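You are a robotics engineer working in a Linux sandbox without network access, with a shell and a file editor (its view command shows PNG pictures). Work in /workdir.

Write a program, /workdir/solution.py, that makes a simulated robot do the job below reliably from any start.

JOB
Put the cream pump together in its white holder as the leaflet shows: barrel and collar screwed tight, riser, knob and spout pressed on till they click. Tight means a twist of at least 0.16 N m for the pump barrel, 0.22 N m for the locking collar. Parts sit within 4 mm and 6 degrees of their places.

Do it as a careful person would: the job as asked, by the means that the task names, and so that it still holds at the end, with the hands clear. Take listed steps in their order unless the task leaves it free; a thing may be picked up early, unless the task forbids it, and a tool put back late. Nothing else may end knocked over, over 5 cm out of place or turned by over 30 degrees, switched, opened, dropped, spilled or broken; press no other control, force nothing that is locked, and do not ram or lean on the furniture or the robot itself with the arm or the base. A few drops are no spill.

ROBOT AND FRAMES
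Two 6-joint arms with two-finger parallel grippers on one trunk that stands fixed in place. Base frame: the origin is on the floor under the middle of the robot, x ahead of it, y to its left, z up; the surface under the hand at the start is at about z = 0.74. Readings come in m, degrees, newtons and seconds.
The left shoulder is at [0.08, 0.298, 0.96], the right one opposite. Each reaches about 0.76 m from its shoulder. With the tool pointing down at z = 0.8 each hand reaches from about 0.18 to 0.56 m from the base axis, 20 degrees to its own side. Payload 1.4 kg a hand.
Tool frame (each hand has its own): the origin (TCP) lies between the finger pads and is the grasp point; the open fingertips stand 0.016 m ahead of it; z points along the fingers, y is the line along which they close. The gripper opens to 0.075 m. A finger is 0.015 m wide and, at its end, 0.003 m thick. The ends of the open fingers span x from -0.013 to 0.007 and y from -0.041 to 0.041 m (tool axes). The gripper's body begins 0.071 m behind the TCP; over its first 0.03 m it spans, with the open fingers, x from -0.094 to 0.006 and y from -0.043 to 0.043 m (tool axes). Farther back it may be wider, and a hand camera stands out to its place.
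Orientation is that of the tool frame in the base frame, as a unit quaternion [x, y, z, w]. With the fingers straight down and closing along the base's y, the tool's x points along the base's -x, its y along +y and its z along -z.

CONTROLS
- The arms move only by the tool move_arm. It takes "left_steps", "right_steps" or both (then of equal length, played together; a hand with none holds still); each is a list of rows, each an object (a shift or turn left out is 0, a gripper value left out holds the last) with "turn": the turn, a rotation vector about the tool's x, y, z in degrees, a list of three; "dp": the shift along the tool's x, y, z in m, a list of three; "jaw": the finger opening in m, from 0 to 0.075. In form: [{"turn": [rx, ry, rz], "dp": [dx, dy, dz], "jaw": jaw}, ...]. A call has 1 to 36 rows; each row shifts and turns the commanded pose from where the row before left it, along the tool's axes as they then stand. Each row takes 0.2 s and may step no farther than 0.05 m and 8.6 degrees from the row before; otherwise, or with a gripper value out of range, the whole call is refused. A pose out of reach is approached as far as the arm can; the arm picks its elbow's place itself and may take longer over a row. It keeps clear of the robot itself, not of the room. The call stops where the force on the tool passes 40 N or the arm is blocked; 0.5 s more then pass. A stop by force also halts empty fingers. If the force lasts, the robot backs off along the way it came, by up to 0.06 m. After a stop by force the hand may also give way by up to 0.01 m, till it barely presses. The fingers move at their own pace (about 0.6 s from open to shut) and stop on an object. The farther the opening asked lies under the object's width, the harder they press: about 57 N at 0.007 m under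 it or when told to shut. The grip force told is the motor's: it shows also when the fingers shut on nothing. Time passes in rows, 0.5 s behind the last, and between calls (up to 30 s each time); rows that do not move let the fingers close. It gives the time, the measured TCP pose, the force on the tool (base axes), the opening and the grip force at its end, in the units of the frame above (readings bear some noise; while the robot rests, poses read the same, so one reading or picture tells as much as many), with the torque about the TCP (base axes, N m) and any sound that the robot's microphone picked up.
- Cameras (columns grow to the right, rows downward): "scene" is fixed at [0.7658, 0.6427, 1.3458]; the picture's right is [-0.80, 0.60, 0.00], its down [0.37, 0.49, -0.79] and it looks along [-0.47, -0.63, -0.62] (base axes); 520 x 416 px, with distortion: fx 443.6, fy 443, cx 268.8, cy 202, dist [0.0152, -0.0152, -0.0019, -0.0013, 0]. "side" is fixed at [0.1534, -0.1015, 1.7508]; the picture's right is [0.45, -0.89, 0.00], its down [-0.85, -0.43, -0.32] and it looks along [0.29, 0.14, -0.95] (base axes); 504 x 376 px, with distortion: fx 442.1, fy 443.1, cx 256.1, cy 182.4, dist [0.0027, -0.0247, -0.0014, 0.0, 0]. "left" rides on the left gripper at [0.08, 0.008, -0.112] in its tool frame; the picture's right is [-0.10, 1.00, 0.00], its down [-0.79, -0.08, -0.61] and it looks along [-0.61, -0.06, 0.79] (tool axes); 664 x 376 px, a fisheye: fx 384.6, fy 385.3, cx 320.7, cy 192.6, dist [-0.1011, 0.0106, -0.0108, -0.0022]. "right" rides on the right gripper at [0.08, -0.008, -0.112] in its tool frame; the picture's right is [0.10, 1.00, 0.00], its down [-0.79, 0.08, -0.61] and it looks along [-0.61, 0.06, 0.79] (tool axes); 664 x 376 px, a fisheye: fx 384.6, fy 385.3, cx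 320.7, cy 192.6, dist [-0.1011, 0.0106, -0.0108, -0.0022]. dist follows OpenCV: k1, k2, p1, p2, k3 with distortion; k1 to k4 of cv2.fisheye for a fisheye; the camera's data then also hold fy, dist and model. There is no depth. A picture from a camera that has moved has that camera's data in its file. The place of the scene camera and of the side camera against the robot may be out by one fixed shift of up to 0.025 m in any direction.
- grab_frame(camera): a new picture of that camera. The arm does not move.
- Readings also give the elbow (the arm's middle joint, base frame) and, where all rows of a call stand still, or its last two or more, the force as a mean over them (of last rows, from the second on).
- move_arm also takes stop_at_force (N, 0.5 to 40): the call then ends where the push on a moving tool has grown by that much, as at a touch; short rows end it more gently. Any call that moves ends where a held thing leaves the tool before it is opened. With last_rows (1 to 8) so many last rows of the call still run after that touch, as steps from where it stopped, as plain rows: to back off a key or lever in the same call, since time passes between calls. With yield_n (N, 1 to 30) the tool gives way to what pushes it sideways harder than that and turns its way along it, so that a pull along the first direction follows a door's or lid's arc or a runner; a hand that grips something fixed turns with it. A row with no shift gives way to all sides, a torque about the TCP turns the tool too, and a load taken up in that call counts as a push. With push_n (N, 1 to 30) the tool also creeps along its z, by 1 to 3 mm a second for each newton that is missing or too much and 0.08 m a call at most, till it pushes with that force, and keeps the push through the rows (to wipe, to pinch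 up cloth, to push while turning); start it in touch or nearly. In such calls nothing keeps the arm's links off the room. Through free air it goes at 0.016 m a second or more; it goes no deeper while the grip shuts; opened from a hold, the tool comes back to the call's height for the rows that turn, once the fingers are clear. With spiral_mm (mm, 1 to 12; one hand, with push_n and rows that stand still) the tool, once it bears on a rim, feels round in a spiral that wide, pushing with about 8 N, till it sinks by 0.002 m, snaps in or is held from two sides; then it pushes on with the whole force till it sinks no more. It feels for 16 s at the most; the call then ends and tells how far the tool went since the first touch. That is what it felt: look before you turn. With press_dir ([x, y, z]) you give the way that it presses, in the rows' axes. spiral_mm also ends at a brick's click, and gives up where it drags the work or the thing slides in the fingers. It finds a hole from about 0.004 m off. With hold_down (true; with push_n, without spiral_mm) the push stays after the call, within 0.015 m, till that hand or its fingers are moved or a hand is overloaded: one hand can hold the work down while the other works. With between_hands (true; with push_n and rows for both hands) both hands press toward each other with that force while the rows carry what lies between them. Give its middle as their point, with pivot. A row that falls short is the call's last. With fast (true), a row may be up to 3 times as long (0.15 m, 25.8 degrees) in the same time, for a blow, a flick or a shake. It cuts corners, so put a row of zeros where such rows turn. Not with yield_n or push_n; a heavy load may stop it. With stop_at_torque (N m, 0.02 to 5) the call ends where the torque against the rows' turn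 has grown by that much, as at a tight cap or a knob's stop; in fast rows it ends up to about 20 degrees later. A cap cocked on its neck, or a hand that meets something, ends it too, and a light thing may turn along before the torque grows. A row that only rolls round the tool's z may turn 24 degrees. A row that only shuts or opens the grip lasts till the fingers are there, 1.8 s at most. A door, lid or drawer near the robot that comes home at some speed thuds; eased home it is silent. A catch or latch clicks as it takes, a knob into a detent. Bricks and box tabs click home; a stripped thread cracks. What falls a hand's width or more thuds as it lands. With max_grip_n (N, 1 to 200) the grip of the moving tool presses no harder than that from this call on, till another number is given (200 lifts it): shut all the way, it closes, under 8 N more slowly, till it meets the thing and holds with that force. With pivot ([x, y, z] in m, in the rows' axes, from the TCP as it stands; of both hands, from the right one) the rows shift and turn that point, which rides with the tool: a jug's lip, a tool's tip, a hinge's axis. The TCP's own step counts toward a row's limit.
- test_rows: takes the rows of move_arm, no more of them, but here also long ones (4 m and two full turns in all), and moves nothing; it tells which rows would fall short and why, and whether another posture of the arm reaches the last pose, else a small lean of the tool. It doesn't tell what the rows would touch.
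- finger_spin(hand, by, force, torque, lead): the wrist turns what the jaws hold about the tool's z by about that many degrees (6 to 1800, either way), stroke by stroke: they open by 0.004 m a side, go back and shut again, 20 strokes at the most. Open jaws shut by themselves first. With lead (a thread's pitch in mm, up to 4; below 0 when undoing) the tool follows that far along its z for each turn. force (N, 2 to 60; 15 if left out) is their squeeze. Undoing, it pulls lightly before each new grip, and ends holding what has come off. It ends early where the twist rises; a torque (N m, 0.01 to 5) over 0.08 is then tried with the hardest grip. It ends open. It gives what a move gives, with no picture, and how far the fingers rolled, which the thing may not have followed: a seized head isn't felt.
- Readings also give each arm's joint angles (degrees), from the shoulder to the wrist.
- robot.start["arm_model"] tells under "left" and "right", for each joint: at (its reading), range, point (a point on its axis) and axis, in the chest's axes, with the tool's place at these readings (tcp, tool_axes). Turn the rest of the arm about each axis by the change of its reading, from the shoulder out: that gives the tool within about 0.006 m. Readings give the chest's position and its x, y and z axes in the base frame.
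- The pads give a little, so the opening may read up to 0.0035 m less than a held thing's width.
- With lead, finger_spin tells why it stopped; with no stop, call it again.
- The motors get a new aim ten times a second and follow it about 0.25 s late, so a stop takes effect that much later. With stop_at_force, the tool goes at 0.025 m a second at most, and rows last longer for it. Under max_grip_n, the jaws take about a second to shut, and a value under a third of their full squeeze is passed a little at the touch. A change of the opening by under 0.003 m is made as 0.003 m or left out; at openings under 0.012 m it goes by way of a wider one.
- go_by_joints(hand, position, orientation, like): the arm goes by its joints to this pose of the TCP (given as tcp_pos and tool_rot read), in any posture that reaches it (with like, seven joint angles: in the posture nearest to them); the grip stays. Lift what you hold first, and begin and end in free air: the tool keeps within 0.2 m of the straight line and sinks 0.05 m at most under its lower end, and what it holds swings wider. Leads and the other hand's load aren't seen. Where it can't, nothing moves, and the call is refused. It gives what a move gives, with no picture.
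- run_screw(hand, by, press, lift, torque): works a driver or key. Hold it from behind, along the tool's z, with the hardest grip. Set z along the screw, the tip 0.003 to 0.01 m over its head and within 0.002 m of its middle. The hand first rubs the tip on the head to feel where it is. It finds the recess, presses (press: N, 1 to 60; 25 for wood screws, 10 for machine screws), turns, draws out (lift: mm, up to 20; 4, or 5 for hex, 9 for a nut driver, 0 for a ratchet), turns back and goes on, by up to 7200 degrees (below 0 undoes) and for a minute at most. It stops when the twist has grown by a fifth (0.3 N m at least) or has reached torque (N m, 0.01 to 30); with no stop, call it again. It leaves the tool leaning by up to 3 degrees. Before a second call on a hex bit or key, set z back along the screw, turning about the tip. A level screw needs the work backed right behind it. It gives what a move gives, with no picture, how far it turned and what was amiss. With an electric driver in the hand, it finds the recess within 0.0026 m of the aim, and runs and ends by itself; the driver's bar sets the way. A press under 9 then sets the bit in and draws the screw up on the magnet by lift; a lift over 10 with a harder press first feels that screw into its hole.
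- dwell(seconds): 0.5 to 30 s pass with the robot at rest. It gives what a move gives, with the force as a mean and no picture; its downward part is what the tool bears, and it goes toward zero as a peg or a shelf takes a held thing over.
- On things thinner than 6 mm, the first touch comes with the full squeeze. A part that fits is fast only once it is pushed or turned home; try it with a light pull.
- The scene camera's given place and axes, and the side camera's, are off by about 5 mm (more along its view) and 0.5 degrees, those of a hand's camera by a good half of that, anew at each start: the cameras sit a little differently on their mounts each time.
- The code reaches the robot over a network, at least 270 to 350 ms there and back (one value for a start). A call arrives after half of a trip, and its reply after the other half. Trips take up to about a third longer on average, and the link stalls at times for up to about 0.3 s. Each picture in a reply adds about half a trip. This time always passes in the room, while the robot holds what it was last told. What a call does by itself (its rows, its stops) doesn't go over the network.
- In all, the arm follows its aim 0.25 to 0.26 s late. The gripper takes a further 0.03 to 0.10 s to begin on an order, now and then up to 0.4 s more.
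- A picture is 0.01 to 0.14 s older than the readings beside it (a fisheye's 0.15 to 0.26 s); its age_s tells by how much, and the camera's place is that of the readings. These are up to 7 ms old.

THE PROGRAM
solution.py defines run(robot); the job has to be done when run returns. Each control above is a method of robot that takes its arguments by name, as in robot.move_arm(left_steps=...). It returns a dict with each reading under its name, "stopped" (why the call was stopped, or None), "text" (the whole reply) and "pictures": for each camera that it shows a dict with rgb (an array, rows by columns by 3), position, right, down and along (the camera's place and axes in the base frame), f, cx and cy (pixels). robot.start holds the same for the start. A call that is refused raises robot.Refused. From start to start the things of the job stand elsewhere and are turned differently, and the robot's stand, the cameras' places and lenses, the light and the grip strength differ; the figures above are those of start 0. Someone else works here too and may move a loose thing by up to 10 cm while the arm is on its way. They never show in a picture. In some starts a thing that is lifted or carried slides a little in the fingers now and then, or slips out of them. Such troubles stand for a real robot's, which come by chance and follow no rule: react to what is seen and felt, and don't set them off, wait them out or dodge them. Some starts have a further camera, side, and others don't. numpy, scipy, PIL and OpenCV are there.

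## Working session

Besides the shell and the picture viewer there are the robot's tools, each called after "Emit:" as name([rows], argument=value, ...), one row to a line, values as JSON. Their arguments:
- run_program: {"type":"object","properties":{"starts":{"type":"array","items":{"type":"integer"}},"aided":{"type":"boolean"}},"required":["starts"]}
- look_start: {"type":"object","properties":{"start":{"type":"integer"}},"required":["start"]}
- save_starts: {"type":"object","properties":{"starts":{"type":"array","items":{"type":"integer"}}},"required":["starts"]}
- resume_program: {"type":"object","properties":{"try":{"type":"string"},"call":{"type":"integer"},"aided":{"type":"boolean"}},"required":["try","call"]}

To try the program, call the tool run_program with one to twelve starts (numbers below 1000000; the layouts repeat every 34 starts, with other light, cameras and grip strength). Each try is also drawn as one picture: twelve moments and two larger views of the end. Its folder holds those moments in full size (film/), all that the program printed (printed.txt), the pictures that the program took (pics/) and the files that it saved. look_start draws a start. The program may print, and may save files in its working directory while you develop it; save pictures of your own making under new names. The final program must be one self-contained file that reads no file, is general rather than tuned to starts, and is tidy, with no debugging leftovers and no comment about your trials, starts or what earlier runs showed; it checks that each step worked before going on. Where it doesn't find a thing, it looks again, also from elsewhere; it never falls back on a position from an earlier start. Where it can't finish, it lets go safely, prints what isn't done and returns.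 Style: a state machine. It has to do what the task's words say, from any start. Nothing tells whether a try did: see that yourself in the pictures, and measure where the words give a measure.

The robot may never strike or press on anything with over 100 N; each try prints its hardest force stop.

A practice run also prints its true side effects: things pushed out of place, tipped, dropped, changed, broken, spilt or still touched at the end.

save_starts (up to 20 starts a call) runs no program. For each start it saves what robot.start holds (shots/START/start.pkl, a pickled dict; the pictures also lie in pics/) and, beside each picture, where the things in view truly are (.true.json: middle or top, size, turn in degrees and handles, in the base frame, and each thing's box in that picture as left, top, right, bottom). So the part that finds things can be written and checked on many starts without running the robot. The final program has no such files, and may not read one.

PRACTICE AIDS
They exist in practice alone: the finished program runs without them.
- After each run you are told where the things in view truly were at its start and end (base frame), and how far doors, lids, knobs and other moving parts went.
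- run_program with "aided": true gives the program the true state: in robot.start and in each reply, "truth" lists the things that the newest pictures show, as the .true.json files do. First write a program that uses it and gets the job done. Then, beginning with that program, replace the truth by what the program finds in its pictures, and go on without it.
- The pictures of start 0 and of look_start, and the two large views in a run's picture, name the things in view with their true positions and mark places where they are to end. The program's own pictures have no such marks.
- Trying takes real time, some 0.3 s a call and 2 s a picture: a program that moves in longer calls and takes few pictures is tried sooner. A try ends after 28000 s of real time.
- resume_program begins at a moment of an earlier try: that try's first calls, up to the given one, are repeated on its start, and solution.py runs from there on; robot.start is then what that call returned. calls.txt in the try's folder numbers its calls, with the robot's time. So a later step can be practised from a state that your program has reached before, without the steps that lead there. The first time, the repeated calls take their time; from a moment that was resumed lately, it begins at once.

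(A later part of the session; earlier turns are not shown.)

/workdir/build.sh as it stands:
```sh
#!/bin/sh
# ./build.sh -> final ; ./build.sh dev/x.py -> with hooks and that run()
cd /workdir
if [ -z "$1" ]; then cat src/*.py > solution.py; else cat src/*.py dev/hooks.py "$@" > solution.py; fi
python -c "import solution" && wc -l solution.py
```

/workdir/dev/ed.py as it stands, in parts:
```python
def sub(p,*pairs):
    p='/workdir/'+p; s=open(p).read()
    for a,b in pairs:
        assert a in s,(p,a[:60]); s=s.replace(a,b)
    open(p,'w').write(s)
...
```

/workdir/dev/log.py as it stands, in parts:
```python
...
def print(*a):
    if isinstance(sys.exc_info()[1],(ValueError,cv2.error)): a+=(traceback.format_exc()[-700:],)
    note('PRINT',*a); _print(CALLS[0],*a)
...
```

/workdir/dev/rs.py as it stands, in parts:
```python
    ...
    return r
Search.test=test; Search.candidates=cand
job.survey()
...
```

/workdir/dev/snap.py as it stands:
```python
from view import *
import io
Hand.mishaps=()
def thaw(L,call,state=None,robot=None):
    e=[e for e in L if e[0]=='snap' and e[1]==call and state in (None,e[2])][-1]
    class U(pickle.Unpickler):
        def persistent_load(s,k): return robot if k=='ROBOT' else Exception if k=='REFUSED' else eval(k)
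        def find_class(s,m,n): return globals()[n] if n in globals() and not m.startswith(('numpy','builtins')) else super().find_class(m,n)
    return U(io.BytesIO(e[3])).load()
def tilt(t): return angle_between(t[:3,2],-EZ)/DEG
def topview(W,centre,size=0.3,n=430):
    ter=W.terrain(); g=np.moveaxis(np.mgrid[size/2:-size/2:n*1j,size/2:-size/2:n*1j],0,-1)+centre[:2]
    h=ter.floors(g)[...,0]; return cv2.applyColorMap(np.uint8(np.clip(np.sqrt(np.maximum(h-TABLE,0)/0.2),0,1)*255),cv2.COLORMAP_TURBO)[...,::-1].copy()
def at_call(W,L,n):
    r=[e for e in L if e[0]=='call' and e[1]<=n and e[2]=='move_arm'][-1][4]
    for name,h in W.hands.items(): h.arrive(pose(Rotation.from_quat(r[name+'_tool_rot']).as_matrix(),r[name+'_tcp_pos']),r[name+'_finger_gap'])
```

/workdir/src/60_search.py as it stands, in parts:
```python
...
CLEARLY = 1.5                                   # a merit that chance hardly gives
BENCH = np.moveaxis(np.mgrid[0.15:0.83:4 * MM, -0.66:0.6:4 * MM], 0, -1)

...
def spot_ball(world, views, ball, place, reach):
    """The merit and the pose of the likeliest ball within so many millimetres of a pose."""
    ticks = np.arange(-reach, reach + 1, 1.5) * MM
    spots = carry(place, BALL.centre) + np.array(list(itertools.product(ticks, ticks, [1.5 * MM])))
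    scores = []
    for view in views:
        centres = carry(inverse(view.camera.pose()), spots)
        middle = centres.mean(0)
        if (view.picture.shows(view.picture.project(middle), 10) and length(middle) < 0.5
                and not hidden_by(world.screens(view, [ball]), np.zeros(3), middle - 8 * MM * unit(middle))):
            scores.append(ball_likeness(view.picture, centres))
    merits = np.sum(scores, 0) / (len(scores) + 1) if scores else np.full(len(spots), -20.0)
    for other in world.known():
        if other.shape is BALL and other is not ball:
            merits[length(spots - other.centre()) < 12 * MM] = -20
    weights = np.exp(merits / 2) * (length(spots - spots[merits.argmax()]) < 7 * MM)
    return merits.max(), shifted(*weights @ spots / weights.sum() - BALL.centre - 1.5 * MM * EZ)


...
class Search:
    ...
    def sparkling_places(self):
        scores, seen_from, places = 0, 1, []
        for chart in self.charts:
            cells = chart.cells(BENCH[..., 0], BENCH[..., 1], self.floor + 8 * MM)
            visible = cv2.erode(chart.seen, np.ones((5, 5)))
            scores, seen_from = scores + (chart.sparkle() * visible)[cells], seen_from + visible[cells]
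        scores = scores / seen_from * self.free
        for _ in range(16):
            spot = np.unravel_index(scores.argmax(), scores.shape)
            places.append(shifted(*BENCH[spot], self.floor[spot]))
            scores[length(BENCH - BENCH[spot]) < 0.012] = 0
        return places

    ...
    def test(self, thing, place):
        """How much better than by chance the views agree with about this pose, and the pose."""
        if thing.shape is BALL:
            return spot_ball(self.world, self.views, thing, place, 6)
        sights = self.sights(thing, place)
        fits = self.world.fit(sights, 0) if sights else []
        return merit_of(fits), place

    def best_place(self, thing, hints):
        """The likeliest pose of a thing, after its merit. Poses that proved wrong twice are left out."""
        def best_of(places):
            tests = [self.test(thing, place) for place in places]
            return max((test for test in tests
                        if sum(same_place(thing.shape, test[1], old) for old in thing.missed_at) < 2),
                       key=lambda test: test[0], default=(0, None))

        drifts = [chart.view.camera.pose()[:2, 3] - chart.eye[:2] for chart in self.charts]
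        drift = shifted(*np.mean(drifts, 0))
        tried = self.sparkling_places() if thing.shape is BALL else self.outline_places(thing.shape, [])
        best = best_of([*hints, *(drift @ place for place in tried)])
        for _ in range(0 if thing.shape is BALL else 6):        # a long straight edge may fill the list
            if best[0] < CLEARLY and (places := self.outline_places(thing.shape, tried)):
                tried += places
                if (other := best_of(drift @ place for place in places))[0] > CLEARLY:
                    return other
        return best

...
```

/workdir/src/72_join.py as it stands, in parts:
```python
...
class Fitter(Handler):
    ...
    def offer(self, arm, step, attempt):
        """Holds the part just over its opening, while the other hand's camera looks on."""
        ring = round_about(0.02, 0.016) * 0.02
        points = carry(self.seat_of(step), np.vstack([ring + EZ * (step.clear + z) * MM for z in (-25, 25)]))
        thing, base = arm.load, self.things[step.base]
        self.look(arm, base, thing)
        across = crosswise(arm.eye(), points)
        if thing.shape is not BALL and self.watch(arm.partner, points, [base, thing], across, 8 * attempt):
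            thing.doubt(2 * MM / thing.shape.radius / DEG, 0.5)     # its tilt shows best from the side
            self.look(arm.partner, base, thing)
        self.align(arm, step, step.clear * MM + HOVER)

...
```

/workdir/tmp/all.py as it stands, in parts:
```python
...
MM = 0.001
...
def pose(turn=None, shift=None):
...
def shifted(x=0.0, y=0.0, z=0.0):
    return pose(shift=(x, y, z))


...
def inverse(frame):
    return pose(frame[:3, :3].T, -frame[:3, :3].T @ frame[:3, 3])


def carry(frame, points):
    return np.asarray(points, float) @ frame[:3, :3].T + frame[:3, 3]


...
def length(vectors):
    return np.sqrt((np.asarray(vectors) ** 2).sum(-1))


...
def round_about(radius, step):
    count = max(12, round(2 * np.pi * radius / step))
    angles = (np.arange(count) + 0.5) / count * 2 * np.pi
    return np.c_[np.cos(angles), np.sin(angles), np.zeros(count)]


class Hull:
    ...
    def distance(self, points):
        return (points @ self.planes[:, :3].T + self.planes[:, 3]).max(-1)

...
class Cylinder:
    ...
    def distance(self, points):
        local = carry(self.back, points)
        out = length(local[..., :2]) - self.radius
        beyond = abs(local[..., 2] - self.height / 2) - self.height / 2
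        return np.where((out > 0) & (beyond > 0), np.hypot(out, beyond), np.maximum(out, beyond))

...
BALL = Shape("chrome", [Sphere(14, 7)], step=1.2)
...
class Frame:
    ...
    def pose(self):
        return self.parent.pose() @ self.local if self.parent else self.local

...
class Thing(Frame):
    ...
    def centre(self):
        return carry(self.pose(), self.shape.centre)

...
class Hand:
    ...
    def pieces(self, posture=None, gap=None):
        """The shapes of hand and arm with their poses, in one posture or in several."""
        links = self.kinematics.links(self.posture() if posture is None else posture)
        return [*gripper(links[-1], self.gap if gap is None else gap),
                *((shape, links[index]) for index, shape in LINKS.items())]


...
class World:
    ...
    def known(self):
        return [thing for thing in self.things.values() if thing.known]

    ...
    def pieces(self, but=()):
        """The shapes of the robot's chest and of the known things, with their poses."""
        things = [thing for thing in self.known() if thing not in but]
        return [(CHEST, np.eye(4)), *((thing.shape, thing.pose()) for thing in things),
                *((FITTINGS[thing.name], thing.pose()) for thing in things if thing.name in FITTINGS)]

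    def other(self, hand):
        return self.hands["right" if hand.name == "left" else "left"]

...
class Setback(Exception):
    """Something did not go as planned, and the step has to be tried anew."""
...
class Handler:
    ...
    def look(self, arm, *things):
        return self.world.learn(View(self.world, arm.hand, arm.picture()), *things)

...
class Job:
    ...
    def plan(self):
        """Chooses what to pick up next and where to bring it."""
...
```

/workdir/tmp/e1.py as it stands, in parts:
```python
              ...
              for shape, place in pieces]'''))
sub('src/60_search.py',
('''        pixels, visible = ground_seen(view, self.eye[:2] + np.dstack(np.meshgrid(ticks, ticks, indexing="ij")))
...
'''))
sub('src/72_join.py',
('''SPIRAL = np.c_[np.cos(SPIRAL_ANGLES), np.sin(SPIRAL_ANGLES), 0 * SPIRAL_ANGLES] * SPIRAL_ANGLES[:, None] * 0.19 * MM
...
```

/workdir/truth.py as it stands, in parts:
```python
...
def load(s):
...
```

```bash
cd /workdir && cat src/10_shapes.py; cat src/68_plan.py
```

```text
# ---------------------------------------------------------------------------------------------
# Shapes: convex solids less cuts, dimensioned in millimetres.
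# ---------------------------------------------------------------------------------------------

def along_line(start, end, step):
    count = max(1, round(length(end - start) / step))
    return start + (np.arange(count)[:, None] + 0.5) / count * (end - start)


def round_about(radius, step):
    count = max(12, round(2 * np.pi * radius / step))
    angles = (np.arange(count) + 0.5) / count * 2 * np.pi
    return np.c_[np.cos(angles), np.sin(angles), np.zeros(count)]


class Hull:
    """The convex solid between two quadrilaterals with matching corners."""

    def __init__(self, lower, upper):
        lower, upper = np.array(lower, float) * MM, np.array(upper, float) * MM
        self.corners = np.vstack([lower, upper])
        self.planes = np.unique(ConvexHull(self.corners).equations.round(8), axis=0)
        self.lines = [*zip(lower, np.roll(lower, 1, 0)), *zip(upper, np.roll(upper, 1, 0)),
                      *zip(lower, upper)]

    def distance(self, points):
        return (points @ self.planes[:, :3].T + self.planes[:, 3]).max(-1)

    def crossing(self, eye, rays):
        """How far along each ray it enters and leaves the solid."""
        rate = rays @ self.planes[:, :3].T + 1e-12
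        reach = -(self.planes[:, :3] @ eye + self.planes[:, 3]) / rate
        return np.where(rate < 0, reach, -np.inf).max(1), np.where(rate > 0, reach, np.inf).min(1)

    def edges(self, step):
        """Points on the sharp edges, with the direction of the edge."""
        runs = [(along_line(a, b, step), unit(b - a)) for a, b in self.lines]
        return np.vstack([np.c_[points, np.tile(way, (len(points), 1))] for points, way in runs])

    def limbs(self, eye, step):
        """Points where a curved face turns away from the eye, with direction and normal."""
        return np.empty((0, 9))

    def skin(self, step):
        grid = self.corners[[0, 1, 3, 2, 4, 5, 7, 6]].reshape(2, 2, 2, 3)
        for axis in range(3):
            start, end = np.split(grid, 2, axis)
            count = 2 + int(length(end - start).max() / step)
            grid = np.concatenate(np.linspace(start, end, count), axis)
        outside = np.ones(grid.shape[:3], bool)
        outside[1:-1, 1:-1, 1:-1] = False
        return grid[outside]


class Cylinder:
    def __init__(self, diameter, start, end):
        start, end = np.array(start, float) * MM, np.array(end, float) * MM
        self.radius, self.height = diameter * MM / 2, length(end - start)
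        self.frame = pose(shift=start) @ swing(EZ, unit(end - start))
        self.back = inverse(self.frame)

    def distance(self, points):
        local = carry(self.back, points)
        out = length(local[..., :2]) - self.radius
        beyond = abs(local[..., 2] - self.height / 2) - self.height / 2
        return np.where((out > 0) & (beyond > 0), np.hypot(out, beyond), np.maximum(out, beyond))

    def crossing(self, eye, rays):
        eye, rays = carry(self.back, eye), rays @ self.frame[:3, :3] + 1e-12
        spread = (rays[:, :2] ** 2).sum(1)
        middle = -(rays[:, :2] @ eye[:2]) / spread
        half = np.sqrt(np.maximum(middle ** 2 - (eye[:2] @ eye[:2] - self.radius ** 2) / spread, 0))
        ends = (np.array([[0], [self.height]]) - eye[2]) / rays[:, 2]
        return np.maximum(middle - half, ends.min(0)), np.minimum(middle + half, ends.max(0))

    def edges(self, step):
        ring = round_about(self.radius, step)
        ways = np.cross(EZ, ring) @ self.frame[:3, :3].T
        return np.vstack([np.c_[carry(self.frame, ring * self.radius + EZ * z), ways]
                          for z in (0, self.height)])

    def limbs(self, eye, step):
        eye = carry(self.back, eye)
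        if length(eye[:2]) <= self.radius:
            return np.empty((0, 9))
        angles = heading(eye) + np.arccos(self.radius / length(eye[:2])) * np.array([-1, 1])
        axis = along_line(0 * EZ, EZ * self.height, step)
        normals = np.repeat(np.c_[np.cos(angles), np.sin(angles), [0, 0]], len(axis), 0)
        points = carry(self.frame, np.tile(axis, (2, 1)) + normals * self.radius)
        return np.c_[points, np.tile(self.frame[:3, 2], (len(points), 1)),
                     normals @ self.frame[:3, :3].T]

    def skin(self, step):
        ring = round_about(self.radius, step) * self.radius
        levels = np.linspace(0, self.height, 2 + int(self.height / step))
        return carry(self.frame, np.vstack([ring + EZ * z for z in levels]))


class Sphere:
    def __init__(self, diameter, height):
        self.radius, self.centre = diameter * MM / 2, EZ * height * MM

    def distance(self, points):
        return length(points - self.centre) - self.radius

    def crossing(self, eye, rays):
        eye, spread = eye - self.centre, (rays ** 2).sum(1)
        middle = -(rays @ eye) / spread
        half = np.sqrt(np.maximum(middle ** 2 - (eye @ eye - self.radius ** 2) / spread, 0))
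        return middle - half, middle + half

    def edges(self, step):
        return np.empty((0, 6))

    def limbs(self, eye, step):
        toward = unit(eye - self.centre)
        ring = carry(swing(EZ, toward), round_about(self.radius, step))
        normals = unit(ring + toward * self.radius / length(eye - self.centre))
        return np.c_[self.centre + normals * self.radius, np.cross(toward, ring), normals]

    def skin(self, step):
        return self.centre + self.radius * np.vstack([round_about(self.radius, step), EZ, -EZ])


def rectangle(x0, x1, y0, y1, z):
    return [(x0, y0, z), (x1, y0, z), (x1, y1, z), (x0, y1, z)]


def box(x0, x1, y0, y1, z0, z1):
    return Hull(rectangle(x0, x1, y0, y1, z0), rectangle(x0, x1, y0, y1, z1))


def post(diameter, z0, z1, x=0.0, y=0.0):
    return Cylinder(diameter, (x, y, z0), (x, y, z1))


@dataclass
class Outline:
    """Edge points as one eye sees them, in the shape's own axes."""
    points: np.ndarray
    ways: np.ndarray        # along the edge
    normals: np.ndarray     # out of the shape
    outer: np.ndarray       # true where the background lies on the other side

    def __getitem__(self, keep):
        return Outline(self.points[keep], self.ways[keep], self.normals[keep], self.outer[keep])

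    def __len__(self):
        return len(self.points)


class Shape:
    """`tone` tells how the shape stands out from its background. Cuts must not overlap."""

    def __init__(self, tone, solids, cuts=(), marks=(), step=2):
        self.tone, self.solids, self.cuts, self.step = tone, list(solids), list(cuts), step * MM
        self.skin = np.vstack([solid.skin(3 * self.step) for solid in self.solids])
        self.centre = (self.skin.min(0) + self.skin.max(0)) / 2
        self.radius = length(self.skin - self.centre).max()
        self.creases = np.vstack([self.convex_edges(), *map(self.painted, marks)])

    def distance(self, points):
        result = np.min([solid.distance(points) for solid in self.solids], axis=0)
        for cut in self.cuts:
            result = np.maximum(result, -cut.distance(points))
        return result

    def convex_edges(self):
        """Those edges of the solids and cuts that have air on three sides in the whole."""
        edges = np.vstack([piece.edges(self.step) for piece in self.solids + self.cuts])
        across = unit(np.cross(edges[:, 3:], (0.3, 0.5, 0.8)))
        ring = round_about(1, 0.2)
        around = (ring[:, 0, None, None] * across
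                  + ring[:, 1, None, None] * np.cross(edges[:, 3:], across))
        inside = self.distance(edges[:, :3] + 0.2 * MM * around) < 0
        normals = -unit((around * inside[..., None]).sum(0))
        return np.c_[edges, normals][(inside.mean(0) > 0.1) & (inside.mean(0) < 0.4)]

    def painted(self, band):
        """The borders of a band of another colour round a post."""
        edges = band.edges(self.step)
        outward = unit(np.cross(edges[:, 3:], EZ))
        return np.c_[edges, unit(outward + 0.5 * unit(edges[:, 2:3] - edges[:, 2].mean()) * EZ)]

    def thickness(self, eye, rays, near, far):
        """How much of the shape each ray passes through between `near` and `far`."""
        total = np.zeros(len(rays))
        holes = [cut.crossing(eye, rays) for cut in self.cuts]
        for solid in self.solids:
            enter, leave = solid.crossing(eye, rays)
            enter, leave = np.maximum(enter, near), np.minimum(leave, far)
            total += np.maximum(leave - enter, 0)
            for start, end in holes:
                total -= np.maximum(np.minimum(leave, end) - np.maximum(enter, start), 0)
        return total * length(rays)

    def outline(self, eye):
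        rows = np.vstack([self.creases] + [solid.limbs(eye, self.step) for solid in self.solids])
        points, ways, normals = rows[:, :3], rows[:, 3:6], rows[:, 6:]
        rays = points + 0.2 * MM * normals - eye
        seen = self.thickness(eye, rays, 0, 1) < 0.02 * MM
        outer = self.thickness(eye, rays, 1, 9) < 0.02 * MM
        return Outline(points, ways, normals, outer)[seen]




# ---------------------------------------------------------------------------------------------
# Planning how to bring a part somewhere, if need be by setting it down on the way.
# ---------------------------------------------------------------------------------------------

APART = 0.06        # how far a hand stands back before it takes a part from the other, or after giving it


@dataclass
class Carry:
    """One leg of a part's way: the hand, its grasp, and the part's pose at the end."""
    cost: float
    hand: Hand
    grasp: Grasp
    goal: np.ndarray
    to_seat: bool
    relay: tuple = ()       # from a goal in free air: the other hand's ways to the seat and the table


class Planner:
    """A graph whose nodes are poses of one part. Two are linked where one grasp serves in both."""
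    LEG = 1.5           # the cost of picking a part up once more

    def __init__(self, world, thing, without=()):
        thing.straighten()
        self.world, self.thing, self.shape = world, thing, thing.shape
        self.hands, self.grasps = list(world.hands.values()), grasps_of(thing.shape)
        self.terrain = world.terrain([thing, *without])
        offset = world.ring_offset(thing)
        self.start = self.rate(thing.pose()) if offset is None else self.rate_in_ring(offset)

    def rate(self, place, lift=0.03):
        """The costs by hand, by grasp, and by the turn about its z that makes no odds to a round part."""
        terrain = Terrain([(self.shape, place)], self.terrain)
        costs = np.array([rate_grasps(hand, self.grasps, place, terrain, lift) for hand in self.hands])
        return costs.reshape(2, -1, TURNS if self.shape in SYMMETRIC else 1)

    def rate_in_ring(self, offset):
        """The fingers get down to a ball in the ring only corner first, closing along the wall."""
        place = self.thing.pose()
        tools = place @ np.array([grasp.tool for grasp in self.grasps])
        snags = (tools[:, :3, 1] @ offset / (2 * MM)) ** 2 + 40 * (tools[:, 2, 0] + np.sin(20 * DEG)) ** 2
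        return self.rate(shifted(z=0.012) @ place) + snags.reshape(-1, TURNS)

    def rate_seat(self, step, seat):
        lowest = step.low if step.means == "weight" else 0
        costs = self.rate(seat @ shifted(z=lowest * MM), (step.clear - lowest + 18) * MM)
        if step.means == "press":       # a push beside the part's axis would cock it
            costs[:, np.reshape([grasp.point[:2].any() for grasp in self.grasps], costs.shape[1:])] = np.inf
        if step.means == "screw":
            turned_on = np.array([np.roll(np.isfinite(costs), turn, -1) for turn in range(1, TURNS)])
            ahead, back = (np.cumprod(turned_on[::way], 0).sum(0) * 360 / TURNS for way in (1, -1))
            stroke = np.clip(ahead + back, 1, 360)
            costs = costs + np.where(stroke >= 45, 200 / stroke, np.inf) + 2 * (ahead < 30)
        return costs

    def free_spots(self, reach, shunned):
        """Level spots with room for the part, on the table or a board, away from these points."""
        tops, holder = self.terrain.floors(BENCH)[..., 1], self.world.things["holder"].centre()
        x, y = np.moveaxis(BENCH, -1, 0)
        usable = (x > holder[0] - TABLE_EDGE + 0.03) & (x < 0.6) & (abs(y - holder[1]) < 0.42)
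        levels = [np.uint8(usable & (abs(tops - level) < 2 * MM)) for level in (TABLE, TABLE + 8 * MM)]
        room = np.max([cv2.distanceTransform(level, cv2.DIST_L2, 5) for level in levels], 0) * 4 * MM
        for point in shunned:
            room[length(BENCH - point[:2]) < 0.13] = 0
        scores = np.where(room > reach + 8 * MM, np.minimum(room, reach + 0.05) - 0.2 * abs(x - 0.34), -1)
        spots = []
        while len(spots) < 10 and scores.max() > -1:
            spot = np.unravel_index(scores.argmax(), scores.shape)
            spots.append(np.r_[BENCH[spot], tops[spot]])
            scores[length(BENCH - BENCH[spot]) < 0.09] = -1
        return spots

    def stops(self, attitude, shunned=()):
        """Poses in this attitude at which the part can be left, each with its costs."""
        place = resting(self.shape, attitude)
        reach = length(carry(place, self.shape.skin)[:, :2]).max()
        yaws = [0] if stands_round(self.shape, place) else range(0, 360, 45)
        places = [shifted(*spot) @ turned(EZ, yaw * DEG) @ place
                  for spot in self.free_spots(reach, shunned) for yaw in yaws]
        return [(place, self.rate(place)) for place in places]

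    def leg(self, cost, hand, grasp, node, to_seat):
        """The way to a node with this grasp. A round part ends turned as it suits the hand best."""
        place, rated = node
        kind = grasp // rated.shape[-1]
        first, last = self.grasps[grasp], self.grasps[kind * rated.shape[-1] + rated[hand, kind].argmin()]
        return Carry(cost, self.hands[hand], first, place @ last.tool @ inverse(first.tool), to_seat)

    def cheapest(self, goals, stops, to_seat):
        """The first leg of the cheapest way to one of the goals."""
        nodes = goals + stops
        here = self.thing.pose()[:2, 3]
        costs = np.array([rated.min(-1) + length(place[:2, 3] - here) for place, rated in nodes])
        remaining = np.r_[np.zeros(len(goals)), np.full(len(stops), np.inf)]
        for _ in range(3):
            onward = (costs + remaining[:, None, None]).min(0)
            remaining = np.minimum(remaining, (costs + onward).min((1, 2)) + self.LEG)
        totals = self.start.min(-1) + costs + remaining[:, None, None]
        node, hand, kind = np.unravel_index(totals.argmin(), totals.shape)
        grasp = kind * self.start.shape[-1] + self.start[hand, kind].argmin()
        return self.leg(totals.min(), hand, grasp, nodes[node], to_seat and node < len(goals))

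    def meeting(self, giver, grasps):
        """The part's pose in free air at which both hands best reach their grasps, or None."""
        hands = self.hands[giver], self.hands[1 - giver]
        facing = swing(grasps[0].tool[:3, 2] - grasps[1].tool[:3, 2], EY * hands[1].side)
        places = np.array([shifted(x, 0, z) @ turned(EY, roll * DEG) @ facing @ shifted(*-self.shape.centre)
                           for x in (0.3, 0.36, 0.42) for z in (1.0, 1.05) for roll in range(0, 360, 10)])
        leeway = np.full(len(places), np.inf)
        for (hand, grasp), back in itertools.product(zip(hands, grasps), (0, APART)):
            postures = hand.kinematics.solve(places @ grasp.tool @ shifted(z=-back))
            leeway = np.minimum(leeway, hand.leeway(postures))
            fine = leeway > 6 * DEG
            leeway[fine] *= self.terrain.room(hand, postures[fine], grasp.opening) > 12 * MM
        return places[leeway.argmax()] if leeway.max() > 6 * DEG else None

    def pairs(self, giving, taking):
        """Grasps from different sides for a hand that gives and one that takes, the cheapest first."""
        pads, found = np.array([grasp.pads for grasp in self.grasps]), []
        fingers = np.array([grasp.tool[:3, 2] for grasp in self.grasps])
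        for hand, first in np.argwhere(giving < 16):
            spaced = length(pads[:, None] - pads[first][:, None]).min((1, 2)) > 16 * MM
            suitable = spaced & (fingers @ fingers[first] < 0.05) & (taking[1 - hand] < 8)
            found += [(giving[hand, first] + taking[1 - hand, second], hand, first, second)
                      for second in np.flatnonzero(suitable)]
        return sorted(found)[:30000]

    def by_both_hands(self, goal, stops):
        """The first leg of a way on which one hand passes the part to the other, or None. That can
        turn a part right over."""
        turns = self.start.shape[-1]
        offers = np.array([self.start] + [rated + (self.start.min(-1) + rated.min(-1)).min() + self.LEG
                                          for _, rated in stops])
        giving = np.where(offers == offers.min((0, 3))[..., None], offers, np.inf).reshape(len(offers), 2, -1)
        laying = np.array([rated.min(-1) for _, rated in stops])
        taking = np.where(laying.min(0) < np.inf, goal[1].min(-1), np.inf).repeat(turns, 1)
        for cost, hand, first, second in self.pairs(giving.min(0), taking):
            grasps, cost = (self.grasps[first], self.grasps[second]), cost + 6 * self.LEG
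            if hands_clear(*grasps) and (place := self.meeting(hand, grasps)) is not None:
                if source := giving[:, hand, first].argmin():
                    return replace(self.cheapest([stops[source - 1]], [], False), cost=cost)
                spare = stops[laying[:, 1 - hand, second // turns].argmin()]
                relay = [self.leg(cost, 1 - hand, second, node, node is goal) for node in (goal, spare)]
                return Carry(cost, self.hands[hand], grasps[0], place, True, relay)
        return None

    def to_seat(self, step, seat):
        goals, stops = [(seat, self.rate_seat(step, seat))], []
        best = self.cheapest(goals, stops, True)
        if np.isfinite(self.start).any() and np.isfinite(goals[0][1]).any():
            for attitude, place in enumerate(ATTITUDES[self.shape]):
                if best.cost > (5 if attitude == 0 else 11) and place[2, 2] > -0.9:
                    stops += self.stops(attitude)
                    best = self.cheapest(goals, stops, True)
            way = self.by_both_hands(goals[0], stops) if best.cost > 16 and stops else None
            if way and way.cost < best.cost:
                return way
        return best

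    def aside(self, shunned):
        """The way to any spot away from these points."""
        goals = []
        for attitude in range(len(ATTITUDES[self.shape])) if np.isfinite(self.start).any() else ():
            goals += self.stops(attitude, shunned)
            if goals and (best := self.cheapest(goals, [], False)).cost < 12:
                return best
        return None

    def in_place(self, step):
        """The hand and the grasp for fastening the part where it stands."""
        costs = self.rate_seat(step, self.thing.pose()).reshape(2, -1)
        if not np.isfinite(costs).any():
            raise Setback(f"no way to grip the {step.part} in the pump")
        hand, grasp = np.unravel_index(costs.argmin(), costs.shape)
        return self.hands[hand], self.grasps[grasp]


def on_holder(world, thing):
    points = carry(seen(world.things["holder"], thing), thing.shape.skin)
    return (abs(points[:, :2]) < (0.064, 0.035)).all(1).any()


def boxed_in(world, thing):
    """Whether the pump will stand in the way of picking this part up when its turn comes."""
    places = {"holder": world.things["holder"].pose()}
    if length(thing.centre() - places["holder"][:3, 3]) > 0.2:
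        return False
    for step in itertools.takewhile(lambda step: step.part != thing.name, STEPS):
        places[step.part] = places[step.base] @ step.local
    planner = Planner(world, thing, world.loose())
    planner.terrain = Terrain([(SHAPES[name], place) for name, place in places.items()], planner.terrain)
    return planner.rate(thing.pose()).min() > max(planner.start.min() + 1.5, 4)


def choose_carry(world, step, seat):
    """The thing to pick up next for this step, and its way: the part, or what is in its way."""
    part = world.things[step.part]
    others = [thing for thing in world.loose() if thing.known and thing is not part]
    shunned = [world.things["holder"].centre(), part.centre()]
    for thing in others:
        if on_holder(world, thing) or boxed_in(world, thing):
            if way := Planner(world, thing).aside(shunned):
                return thing, way
    if world.ring_offset(part) is not None:     # the hold on it will be too shallow for work
        if way := Planner(world, part).aside(shunned[:1]):
            return part, way
    direct = Planner(world, part).to_seat(step, seat)
    if direct.cost > 16:
        for thing in sorted(others, key=lambda thing: length(shunned - thing.centre()).min())[:4]:
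            if Planner(world, part, [thing]).to_seat(step, seat).cost < direct.cost - 4:
                if way := Planner(world, thing).aside(shunned):
                    return thing, way
    if direct.cost == np.inf or any(on_holder(world, thing) for thing in others):
        raise Setback(f"no way to bring the {step.part}")
    return part, direct
```

```bash
cd /workdir/dev && cp -r ../src ../tmp/src_057 && python - <<'E'
from ed import *
sub('src/60_search.py',
('''    for other in world.known():
        if other.shape is BALL and other is not ball:
            merits[length(spots - other.centre()) < 12 * MM] = -20
''','''    for shape, where in world.pieces([ball]):
        merits[shape.distance(carry(inverse(where), spots)) < (5 if shape is BALL else 3) * MM] = -20
'''),
('''        for _ in range(0 if thing.shape is BALL else 6):        # a long straight edge may fill the list
''','''        if thing.shape is BALL:
            body = self.world.things["body"]
            ledge = [body.pose() @ shifted(*spot) for spot in LEDGE] if body.known else []
            return best if best[0] > 0 else best_of(ledge)
        for _ in range(6):      # a long straight edge may fill the list
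'''),
('''BENCH = np.moveaxis''','''LEDGE = np.mgrid[-48:49:12, -18:19:12, 20:21].reshape(3, -1).T * MM     # a ball may fall on the body
BENCH = np.moveaxis'''))
sub('src/72_join.py',
('''        self.look(arm, base, thing)
        across''','''        if self.look(arm, base, thing)[0].absent:
            raise Setback(f"the {base.name} is not where it was")
        across'''))
E
cd .. && ./build.sh dev/log.py && cd dev && python rs.py 057_start21 147 "second ball" 2>&1 | awk '{ if ($1!="test" || $NF>-8) print }' | tail -30
```

```text
2931 solution.py
  test [411. 204. 755.] t0 y0 -4.79
  test [314.   5. 747.] t0 y0 -2.79
  test [ 245. -298.  755.] t0 y0 -6.30
  test [ 363. -103.  775.] t0 y0 11.91
  test [403. -99. 775.] t0 y0 -7.71
  test [ 364. -109.  775.] t0 y0 2.84
  test [ 402. -149.  775.] t0 y0 -5.53
  test [ 396. -166.  775.] t0 y0 -5.50
  test [ 400. -166.  775.] t0 y0 -5.25
  test [ 384. -179.  775.] t0 y0 -7.31
  test [ 397. -169.  775.] t0 y0 -4.36
  test [ 402. -171.  775.] t0 y0 -6.12
  test [ 383. -191.  775.] t0 y0 -5.30
  test [ 390. -182.  775.] t0 y0 -4.33
  test [ 407. -184.  775.] t0 y0 -4.37
  test [ 372. -201.  775.] t0 y0 -7.84
  test [ 384. -192.  775.] t0 y0 -5.62
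  test [ 389. -192.  775.] t0 y0 -4.14
  test [ 403. -197.  775.] t0 y0 -6.63
body [ 386. -150.  769.] t0 y-90
first ball [434.  39. 747.] t0 y0
second ball [ 363. -103.  775.] t0 y0
barrel [411. 232. 769.] t90 y155
riser [ 398. -403.  810.] t0 y-89
spring [305. -26. 751.] t90 y-100
plunger [487.  -8. 776.] t1 y-149
cover [ 499. -502.  747.] t3 y81
collar [ 250. -218.  750.] t0 y-117
knob [ 217. -298.  751.] t0 y0
spout [ 399. -479.  778.] t0 y-89
```

```bash
cd /workdir/dev && sed -e '/^if len(sys.argv)>4/,$d' -e 's/^Search.test=test; Search.candidates=cand//' rs.py > ../tmp/rs_plan.py && cat >> ../tmp/rs_plan.py <<'E'
job.plan(); c=job.carry
print('PLAN',job.thing.name,c.hand.name,c.cost,c.to_seat,c.goal[:3,3].round(3))
E
cp ../tmp/rs_plan.py rs3.py && python rs3.py 057_start21 147 "second ball" 2>&1 | tail -1; python mock.py 032_start34 2>&1 | tail -3; cat rs2.py | head -30
```

```text
PLAN second ball right 1.1054997899674768 False [ 0.262 -0.108  0.74 ]
The spout is in place.
The pump is together.
032_start34 478 43s 
"rs2.py RUN.. : replay first surveys; tell where the result differs from the run's, and low merits"
from snap import *
import re,time
def one(run):
    L=loadlog(run); C={e[1]:e for e in L if e[0]=='call'}
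    call=[e for e in L if e[0]=='snap' and e[2]=='survey'][0][1]; nxt=[e for e in L if e[0]=='snap' and e[2]=='plan'][0][1]
    class Robot:
        Refused=KeyError; n=call
        def nxt(s,kind):
            s.n+=1
            if C[s.n][2]!=kind: raise StopIteration
            return C[s.n][4]
        def move_arm(s,**k): return {**s.nxt('move_arm'),'text':''}
        def grab_frame(s,camera):
            r=s.nxt('grab_frame'); return {'pictures':{camera:{**r['pictures'][camera],'rgb':picture_at(L,s.n).rgb}}}
    job=thaw(L,call,'survey',Robot()); old=thaw(L,nxt,'plan'); low.clear(); t0=time.time()
    try: job.survey()
    except StopIteration: print(run,'diverged')
    bad=[(n,t.known and (t.centre()*1e3).round(),(old.things[n].centre()*1e3).round()) for n,t in job.things.items() if not t.known or length(t.centre()-old.things[n].centre())>0.008]
    print(run,'%.0fs'%(time.time()-t0),low,bad,flush=True)
low=[]; _b=Search.best_place
def bp(s,t,h):
    r=_b(s,t,h)
    if r[0]<2.5 and t.shape is not BALL: low.append("%s %.1f"%(t.name,r[0]))
    return r
Search.best_place=bp
for r in sys.argv[1:]: one(r)
```

```bash
cd /workdir/dev && (python rs2.py 055_start148 055_start149 055_start150 055_start151 055_start152 055_start153 051_start112 052_start139 > ../tmp/r1.txt 2>&1 & python rs2.py 055_start154 055_start155 055_start156 055_start157 055_start158 055_start159 041_start131 052_start145 > ../tmp/r2.txt 2>&1; wait); cat ../tmp/r1.txt ../tmp/r2.txt | cut -c1-200
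```

```text
055_start148 45s ['spring 1.7', 'spring 1.7'] []
055_start149 62s ['spring 0.8', 'spring 0.8'] []
055_start150 58s ['spring 0.7', 'spring 0.7'] []
055_start151 46s ['spring 2.1', 'spring 2.1'] []
055_start152 49s ['spring 1.8', 'spring 1.8'] []
055_start153 42s ['plunger 2.5'] []
051_start112 58s ['knob 2.4', 'spring 1.4', 'spring 1.4'] []
052_start139 46s ['barrel 2.3', 'spring 1.8', 'spring 1.8'] [('second ball', array([714., 399., 768.]), array([456., 117., 754.]))]
055_start154 75s ['barrel 1.6', 'spring 1.4', 'spring 1.4'] []
055_start155 62s ['spring 0.8', 'plunger 2.4', 'spring 0.9'] []
055_start156 39s ['collar 2.4', 'spring 1.7', 'spring 1.7'] []
055_start157 49s [] []
055_start158 46s [] []
055_start159 80s ['collar 1.4', 'spring 1.2', 'spring 1.2'] []
041_start131 diverged
041_start131 51s ['spring 1.7', 'spring 1.7'] [('first ball', array([629., 193., 747.]), array([530., 249., 755.])), ('second ball', False, array([629., 193., 747.]))]
052_start145 51s ['spring 2.2', 'spring 2.3'] [('second ball', array([321., 200., 775.]), array([436., -56., 753.]))]
```

```bash
cd /workdir/dev && python - <<'E'
from ed import *
sub('src/60_search.py',
('''    for shape, where in world.pieces([ball]):
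        merits[shape.distance(carry(inverse(where), spots)) < (5 if shape is BALL else 3) * MM] = -20
''','''    girths = spots[:, None] + 4 * MM * round_about(1, 1)
    for shape, where in world.pieces([ball]):       # a ball doesn't lie inside another thing
        merits[shape.distance(carry(inverse(where), girths)).min(1) < 0] = -20
'''),
('''            body = self.world.things["body"]
            ledge = [body.pose() @ shifted(*spot) for spot in LEDGE] if body.known else []
            return best if best[0] > 0 else best_of(ledge)
''','''            body = self.world.things["body"]
            if best[0] > 0 or body.parent is None:
                return best
            merit, place = best_of(body.pose() @ shifted(*spot) for spot in LEDGE)
            return merit - 3 * CLEARLY, place       # the body's own corners gleam too
'''))
E
cd .. && ./build.sh dev/log.py && cd dev && (python rs2.py 052_start139 041_start131 052_start140 051_start108 055_start151 052_start141 052_start142 > ../tmp/r1.txt 2>&1 & (python rs2.py 052_start145 052_start143 051_start110 051_start125 051_start130 052_start147;  python rs3.py 057_start21 147 "second ball" | tail -1 ) > ../tmp/r2.txt 2>&1; wait); cat ../tmp/r1.txt ../tmp/r2.txt | cut -c1-200
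```

```text
2934 solution.py
052_start139 diverged
052_start139 50s ['barrel 2.3', 'spring 1.8', 'spring 1.8'] [('second ball', False, array([456., 117., 754.]))]
041_start131 50s ['spring 1.7', 'spring 1.7'] []
052_start140 79s ['barrel 1.3', 'spring 1.4', 'spring 1.4'] []
Traceback (most recent call last):
  File "/workdir/dev/rs2.py", line 27, in <module>
    for r in sys.argv[1:]: one(r)
                           ~~~^^^
  File "/workdir/dev/rs2.py", line 5, in one
    L=loadlog(run); C={e[1]:e for e in L if e[0]=='call'}
  File "/workdir/dev/view.py", line 5, in loadlog
    d=sorted(glob.glob(f'/workdir/runs/{run}*'))[0]; L=Log(pickle.load(open(d+'/log.pkl','rb'))); L.dir=d; return L
                                                                       ~~~~^^^^^^^^^^^^^^^^^^^
FileNotFoundError: [Errno 2] No such file or directory: '/workdir/runs/051_start108/log.pkl'
052_start145 54s ['spring 2.2', 'spring 2.3'] []
052_start143 55s [] []
051_start110 55s ['barrel 2.3'] []
051_start125 81s ['spring 1.4', 'spring 1.4'] []
051_start130 50s ['spring 1.9', 'spring 1.9'] []
052_start147 48s ['spring 1.7', 'spring 1.7'] []
PLAN second ball right 1.1054997899674768 False [ 0.262 -0.108  0.74 ]
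```

```bash
cd /workdir/dev && python rs.py 052_start139 4 "second ball" 2>&1 | awk '{ if ($1!="test" || $NF>-3) print }' | head -12; grep -n -E "ball" ../runs/052_start139/notes.txt | cut -c1-130 | head -24; grep -m1 "left board" ../runs/052_start139/notes.txt; python - <<'E'
import json,glob
for f in glob.glob('/workdir/shots/3/pics/*scene*.true.json')+glob.glob('/workdir/shots/3/*scene*.true.json'):
    for t in json.load(open(f)):
        if 'ball' in str(t) or 'board' in str(t): print(str(t)[:150])
E
```

```text
  test [458. 113. 764.] t0 y0 -2.12
stop at 46 move_arm
8:44      first ball [512. 216. 755.] t0 y0
9:44      second ball [456. 117. 754.] t0 y0
19:44   plan second ball [456. 117. 754.] t0 y0 | left cost 2.9 at [0. 0. 7.] tilt 30>30 ('to', array([410., 236., 748.]), np.floa
22:46 PRINT Setback: no room to grip the second ball.
30:84      first ball [512. 215. 755.] t0 y0
31:84      second ball [453. 118. 764.] t0 y0
41:84   plan second ball [453. 118. 764.] t0 y0 | left cost 1.2 at [0. 0. 7.] tilt 0>0 ('to', array([410., 236., 748.]), np.float6
44:88     look l second ball 0.55/12 second ball [453. 117. 764.] t0 y0
45:90     look l second ball 0.70/14 second ball [454. 117. 764.] t0 y0
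47:96     look l second ball 0.61/9 [-90.2 155.7  -0.1   1.    0.   20.9]
49:98     look l second ball 0.50/9 [-90.2 155.6  -0.2   0.7   0.   21.1]
90:171 == plan first ball t=393 cpu=79 mem=274
91:171   plan first ball [512. 215. 755.] t0 y0 | left cost 1.4 at [0. 0. 7.] tilt 0>0 seat
92:171 == fetch first ball t=393 cpu=79 mem=274
94:176     look l first ball 0.69/13 first ball [512. 215. 755.] t0 y0
95:178     look l first ball 0.66/13 first ball [511. 215. 755.] t0 y-0
97:182     look l first ball 0.49/9 [142.8 109.4   0.3  -0.3   0.   18.1]
98:182 == insert first ball t=413 cpu=81 mem=274
99:185     look l first ball 0.65/9 [142.7 109.3   0.5  -1.4  -0.   18.9]
100:186     look l body 0.57/83 first ball 0.65/8 [ -0.5   0.9 -90.4 -31.1  -1.3  48.6]
101:190     look l body 0.59/92 first ball 0.55/9 [  0.3   0.5 -90.4 -28.1   1.4  37.7]
105:195 == fasten first ball t=435 cpu=82 mem=274
106:195 == check first ball t=435 cpu=82 mem=274
110:199 == advance first ball t=441 cpu=83 mem=274
44      left board [453. 299. 744.] t0 y-90
```

```bash
cd /workdir/dev && python - <<'E'
from ed import *
sub('src/60_search.py',
('''            places.append(shifted(*BENCH[spot], self.floor[spot]))
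            scores[length(BENCH - BENCH[spot]) < 0.012] = 0
''','''            distance = length(BENCH - BENCH[spot])
            places += [shifted(*BENCH[spot], z) for z in np.unique(self.floor[distance < 0.007].round(3))]
            scores[distance < 0.012] = 0
'''))
E
cd .. && ./build.sh dev/log.py && cd dev && python rs.py 052_start139 4 "second ball" 2>&1 | awk '{ if ($1!="test" || $NF>-3) print }' | head -12; ls ../runs/0[345]*/log.pkl | sed 's/.*runs.//; s/.log.pkl//' | python -c "
import sys
d={}
for l in sys.stdin:
    r=l.strip(); 
    if r[:3] in('041','051','052','055'): d[int(r.split('start')[1])%34]=r
print(len(d)); print(' '.join(d[k] for k in sorted(d)))"
```

```text
2935 solution.py
  test [453. 118. 764.] t0 y0 3.56
  test [458. 113. 764.] t0 y0 -2.26
body [706. 370. 761.] t0 y69
first ball [512. 216. 755.] t0 y0
second ball [453. 118. 764.] t0 y0
barrel [553. 137. 760.] t92 y155
riser [ 439. -180.  811.] t0 y-89
spring [610. 355. 768.] t0 y-0
plunger [299. 299. 777.] t0 y-0
cover [ 471. -382.  747.] t0 y24
collar [358. 108. 749.] t0 y-0
knob [570. -26. 751.] t0 y-0
30
052_start136 052_start137 052_start138 052_start139 052_start140 052_start141 052_start142 052_start143 052_start144 052_start145 052_start146 052_start147 055_start148 055_start149 055_start150 055_start151 055_start152 055_start153 055_start154 055_start155 055_start156 055_start157 055_start158 055_start159 041_start127 041_start129 051_start130 041_start131 051_start132 041_start133
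```

```bash
cd /workdir/dev && (python rs2.py 052_start136 052_start137 052_start138 052_start140 052_start141 052_start142 052_start143 052_start144 052_start145 052_start146 052_start147 055_start148 055_start149 055_start150 055_start151 > ../tmp/r1.txt 2>&1 & python rs2.py 055_start152 055_start153 055_start154 055_start155 055_start156 055_start157 055_start158 055_start159 041_start127 041_start129 051_start130 041_start131 051_start132 041_start133 > ../tmp/r2.txt 2>&1; wait); cat ../tmp/r1.txt ../tmp/r2.txt | grep -v '\[\]$' | cut -c1-200; cat ../tmp/r1.txt ../tmp/r2.txt | wc -l
```

```text
Still running in the background as job /tmp/bash_jobs.1000/9c5e1b0d6420 (pid 7236).
```

```bash
cd /workdir && cat /tmp/bash_jobs.1000/9c5e1b0d6420/stdout; cat /tmp/bash_jobs.1000/9c5e1b0d6420/stderr | tail -5
```

```text
29
```

```bash
cd /workdir && ./build.sh dev/log.py && (cd dev && python mock.py 032_start34 2>&1 | tail -2) && ./build.sh && awk 'length>110' solution.py | wc -l && grep -n -E "open\(|pickle|truth|import " solution.py; free -m | head -2; ps aux --sort=-rss | head -4 | cut -c1-150
```

```text
2935 solution.py
The pump is together.
032_start34 478 49s 
2822 solution.py
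0
7:import itertools
8:from dataclasses import dataclass, replace
9:from functools import lru_cache
11:import cv2
12:import numpy as np
13:from scipy.linalg import block_diag
14:from scipy.spatial import ConvexHull
15:from scipy.spatial.transform import Rotation
               total        used        free      shared  buff/cache   available
Mem:            3984         424        3437          13         398        3560
USER       PID %CPU %MEM    VSZ   RSS TTY      STAT START   TIME COMMAND
root         1  0.3  0.3  69088 15852 ?        S<Ll Jan01   9:27 /process_api --firecracker-init --addr 0.0.0.0:2024 --max-ws-buffer-size 32768 --bloc
agent     9882  0.0  0.1   7112  4232 ?        R    21:12   0:00 ps aux --sort=-rss
```

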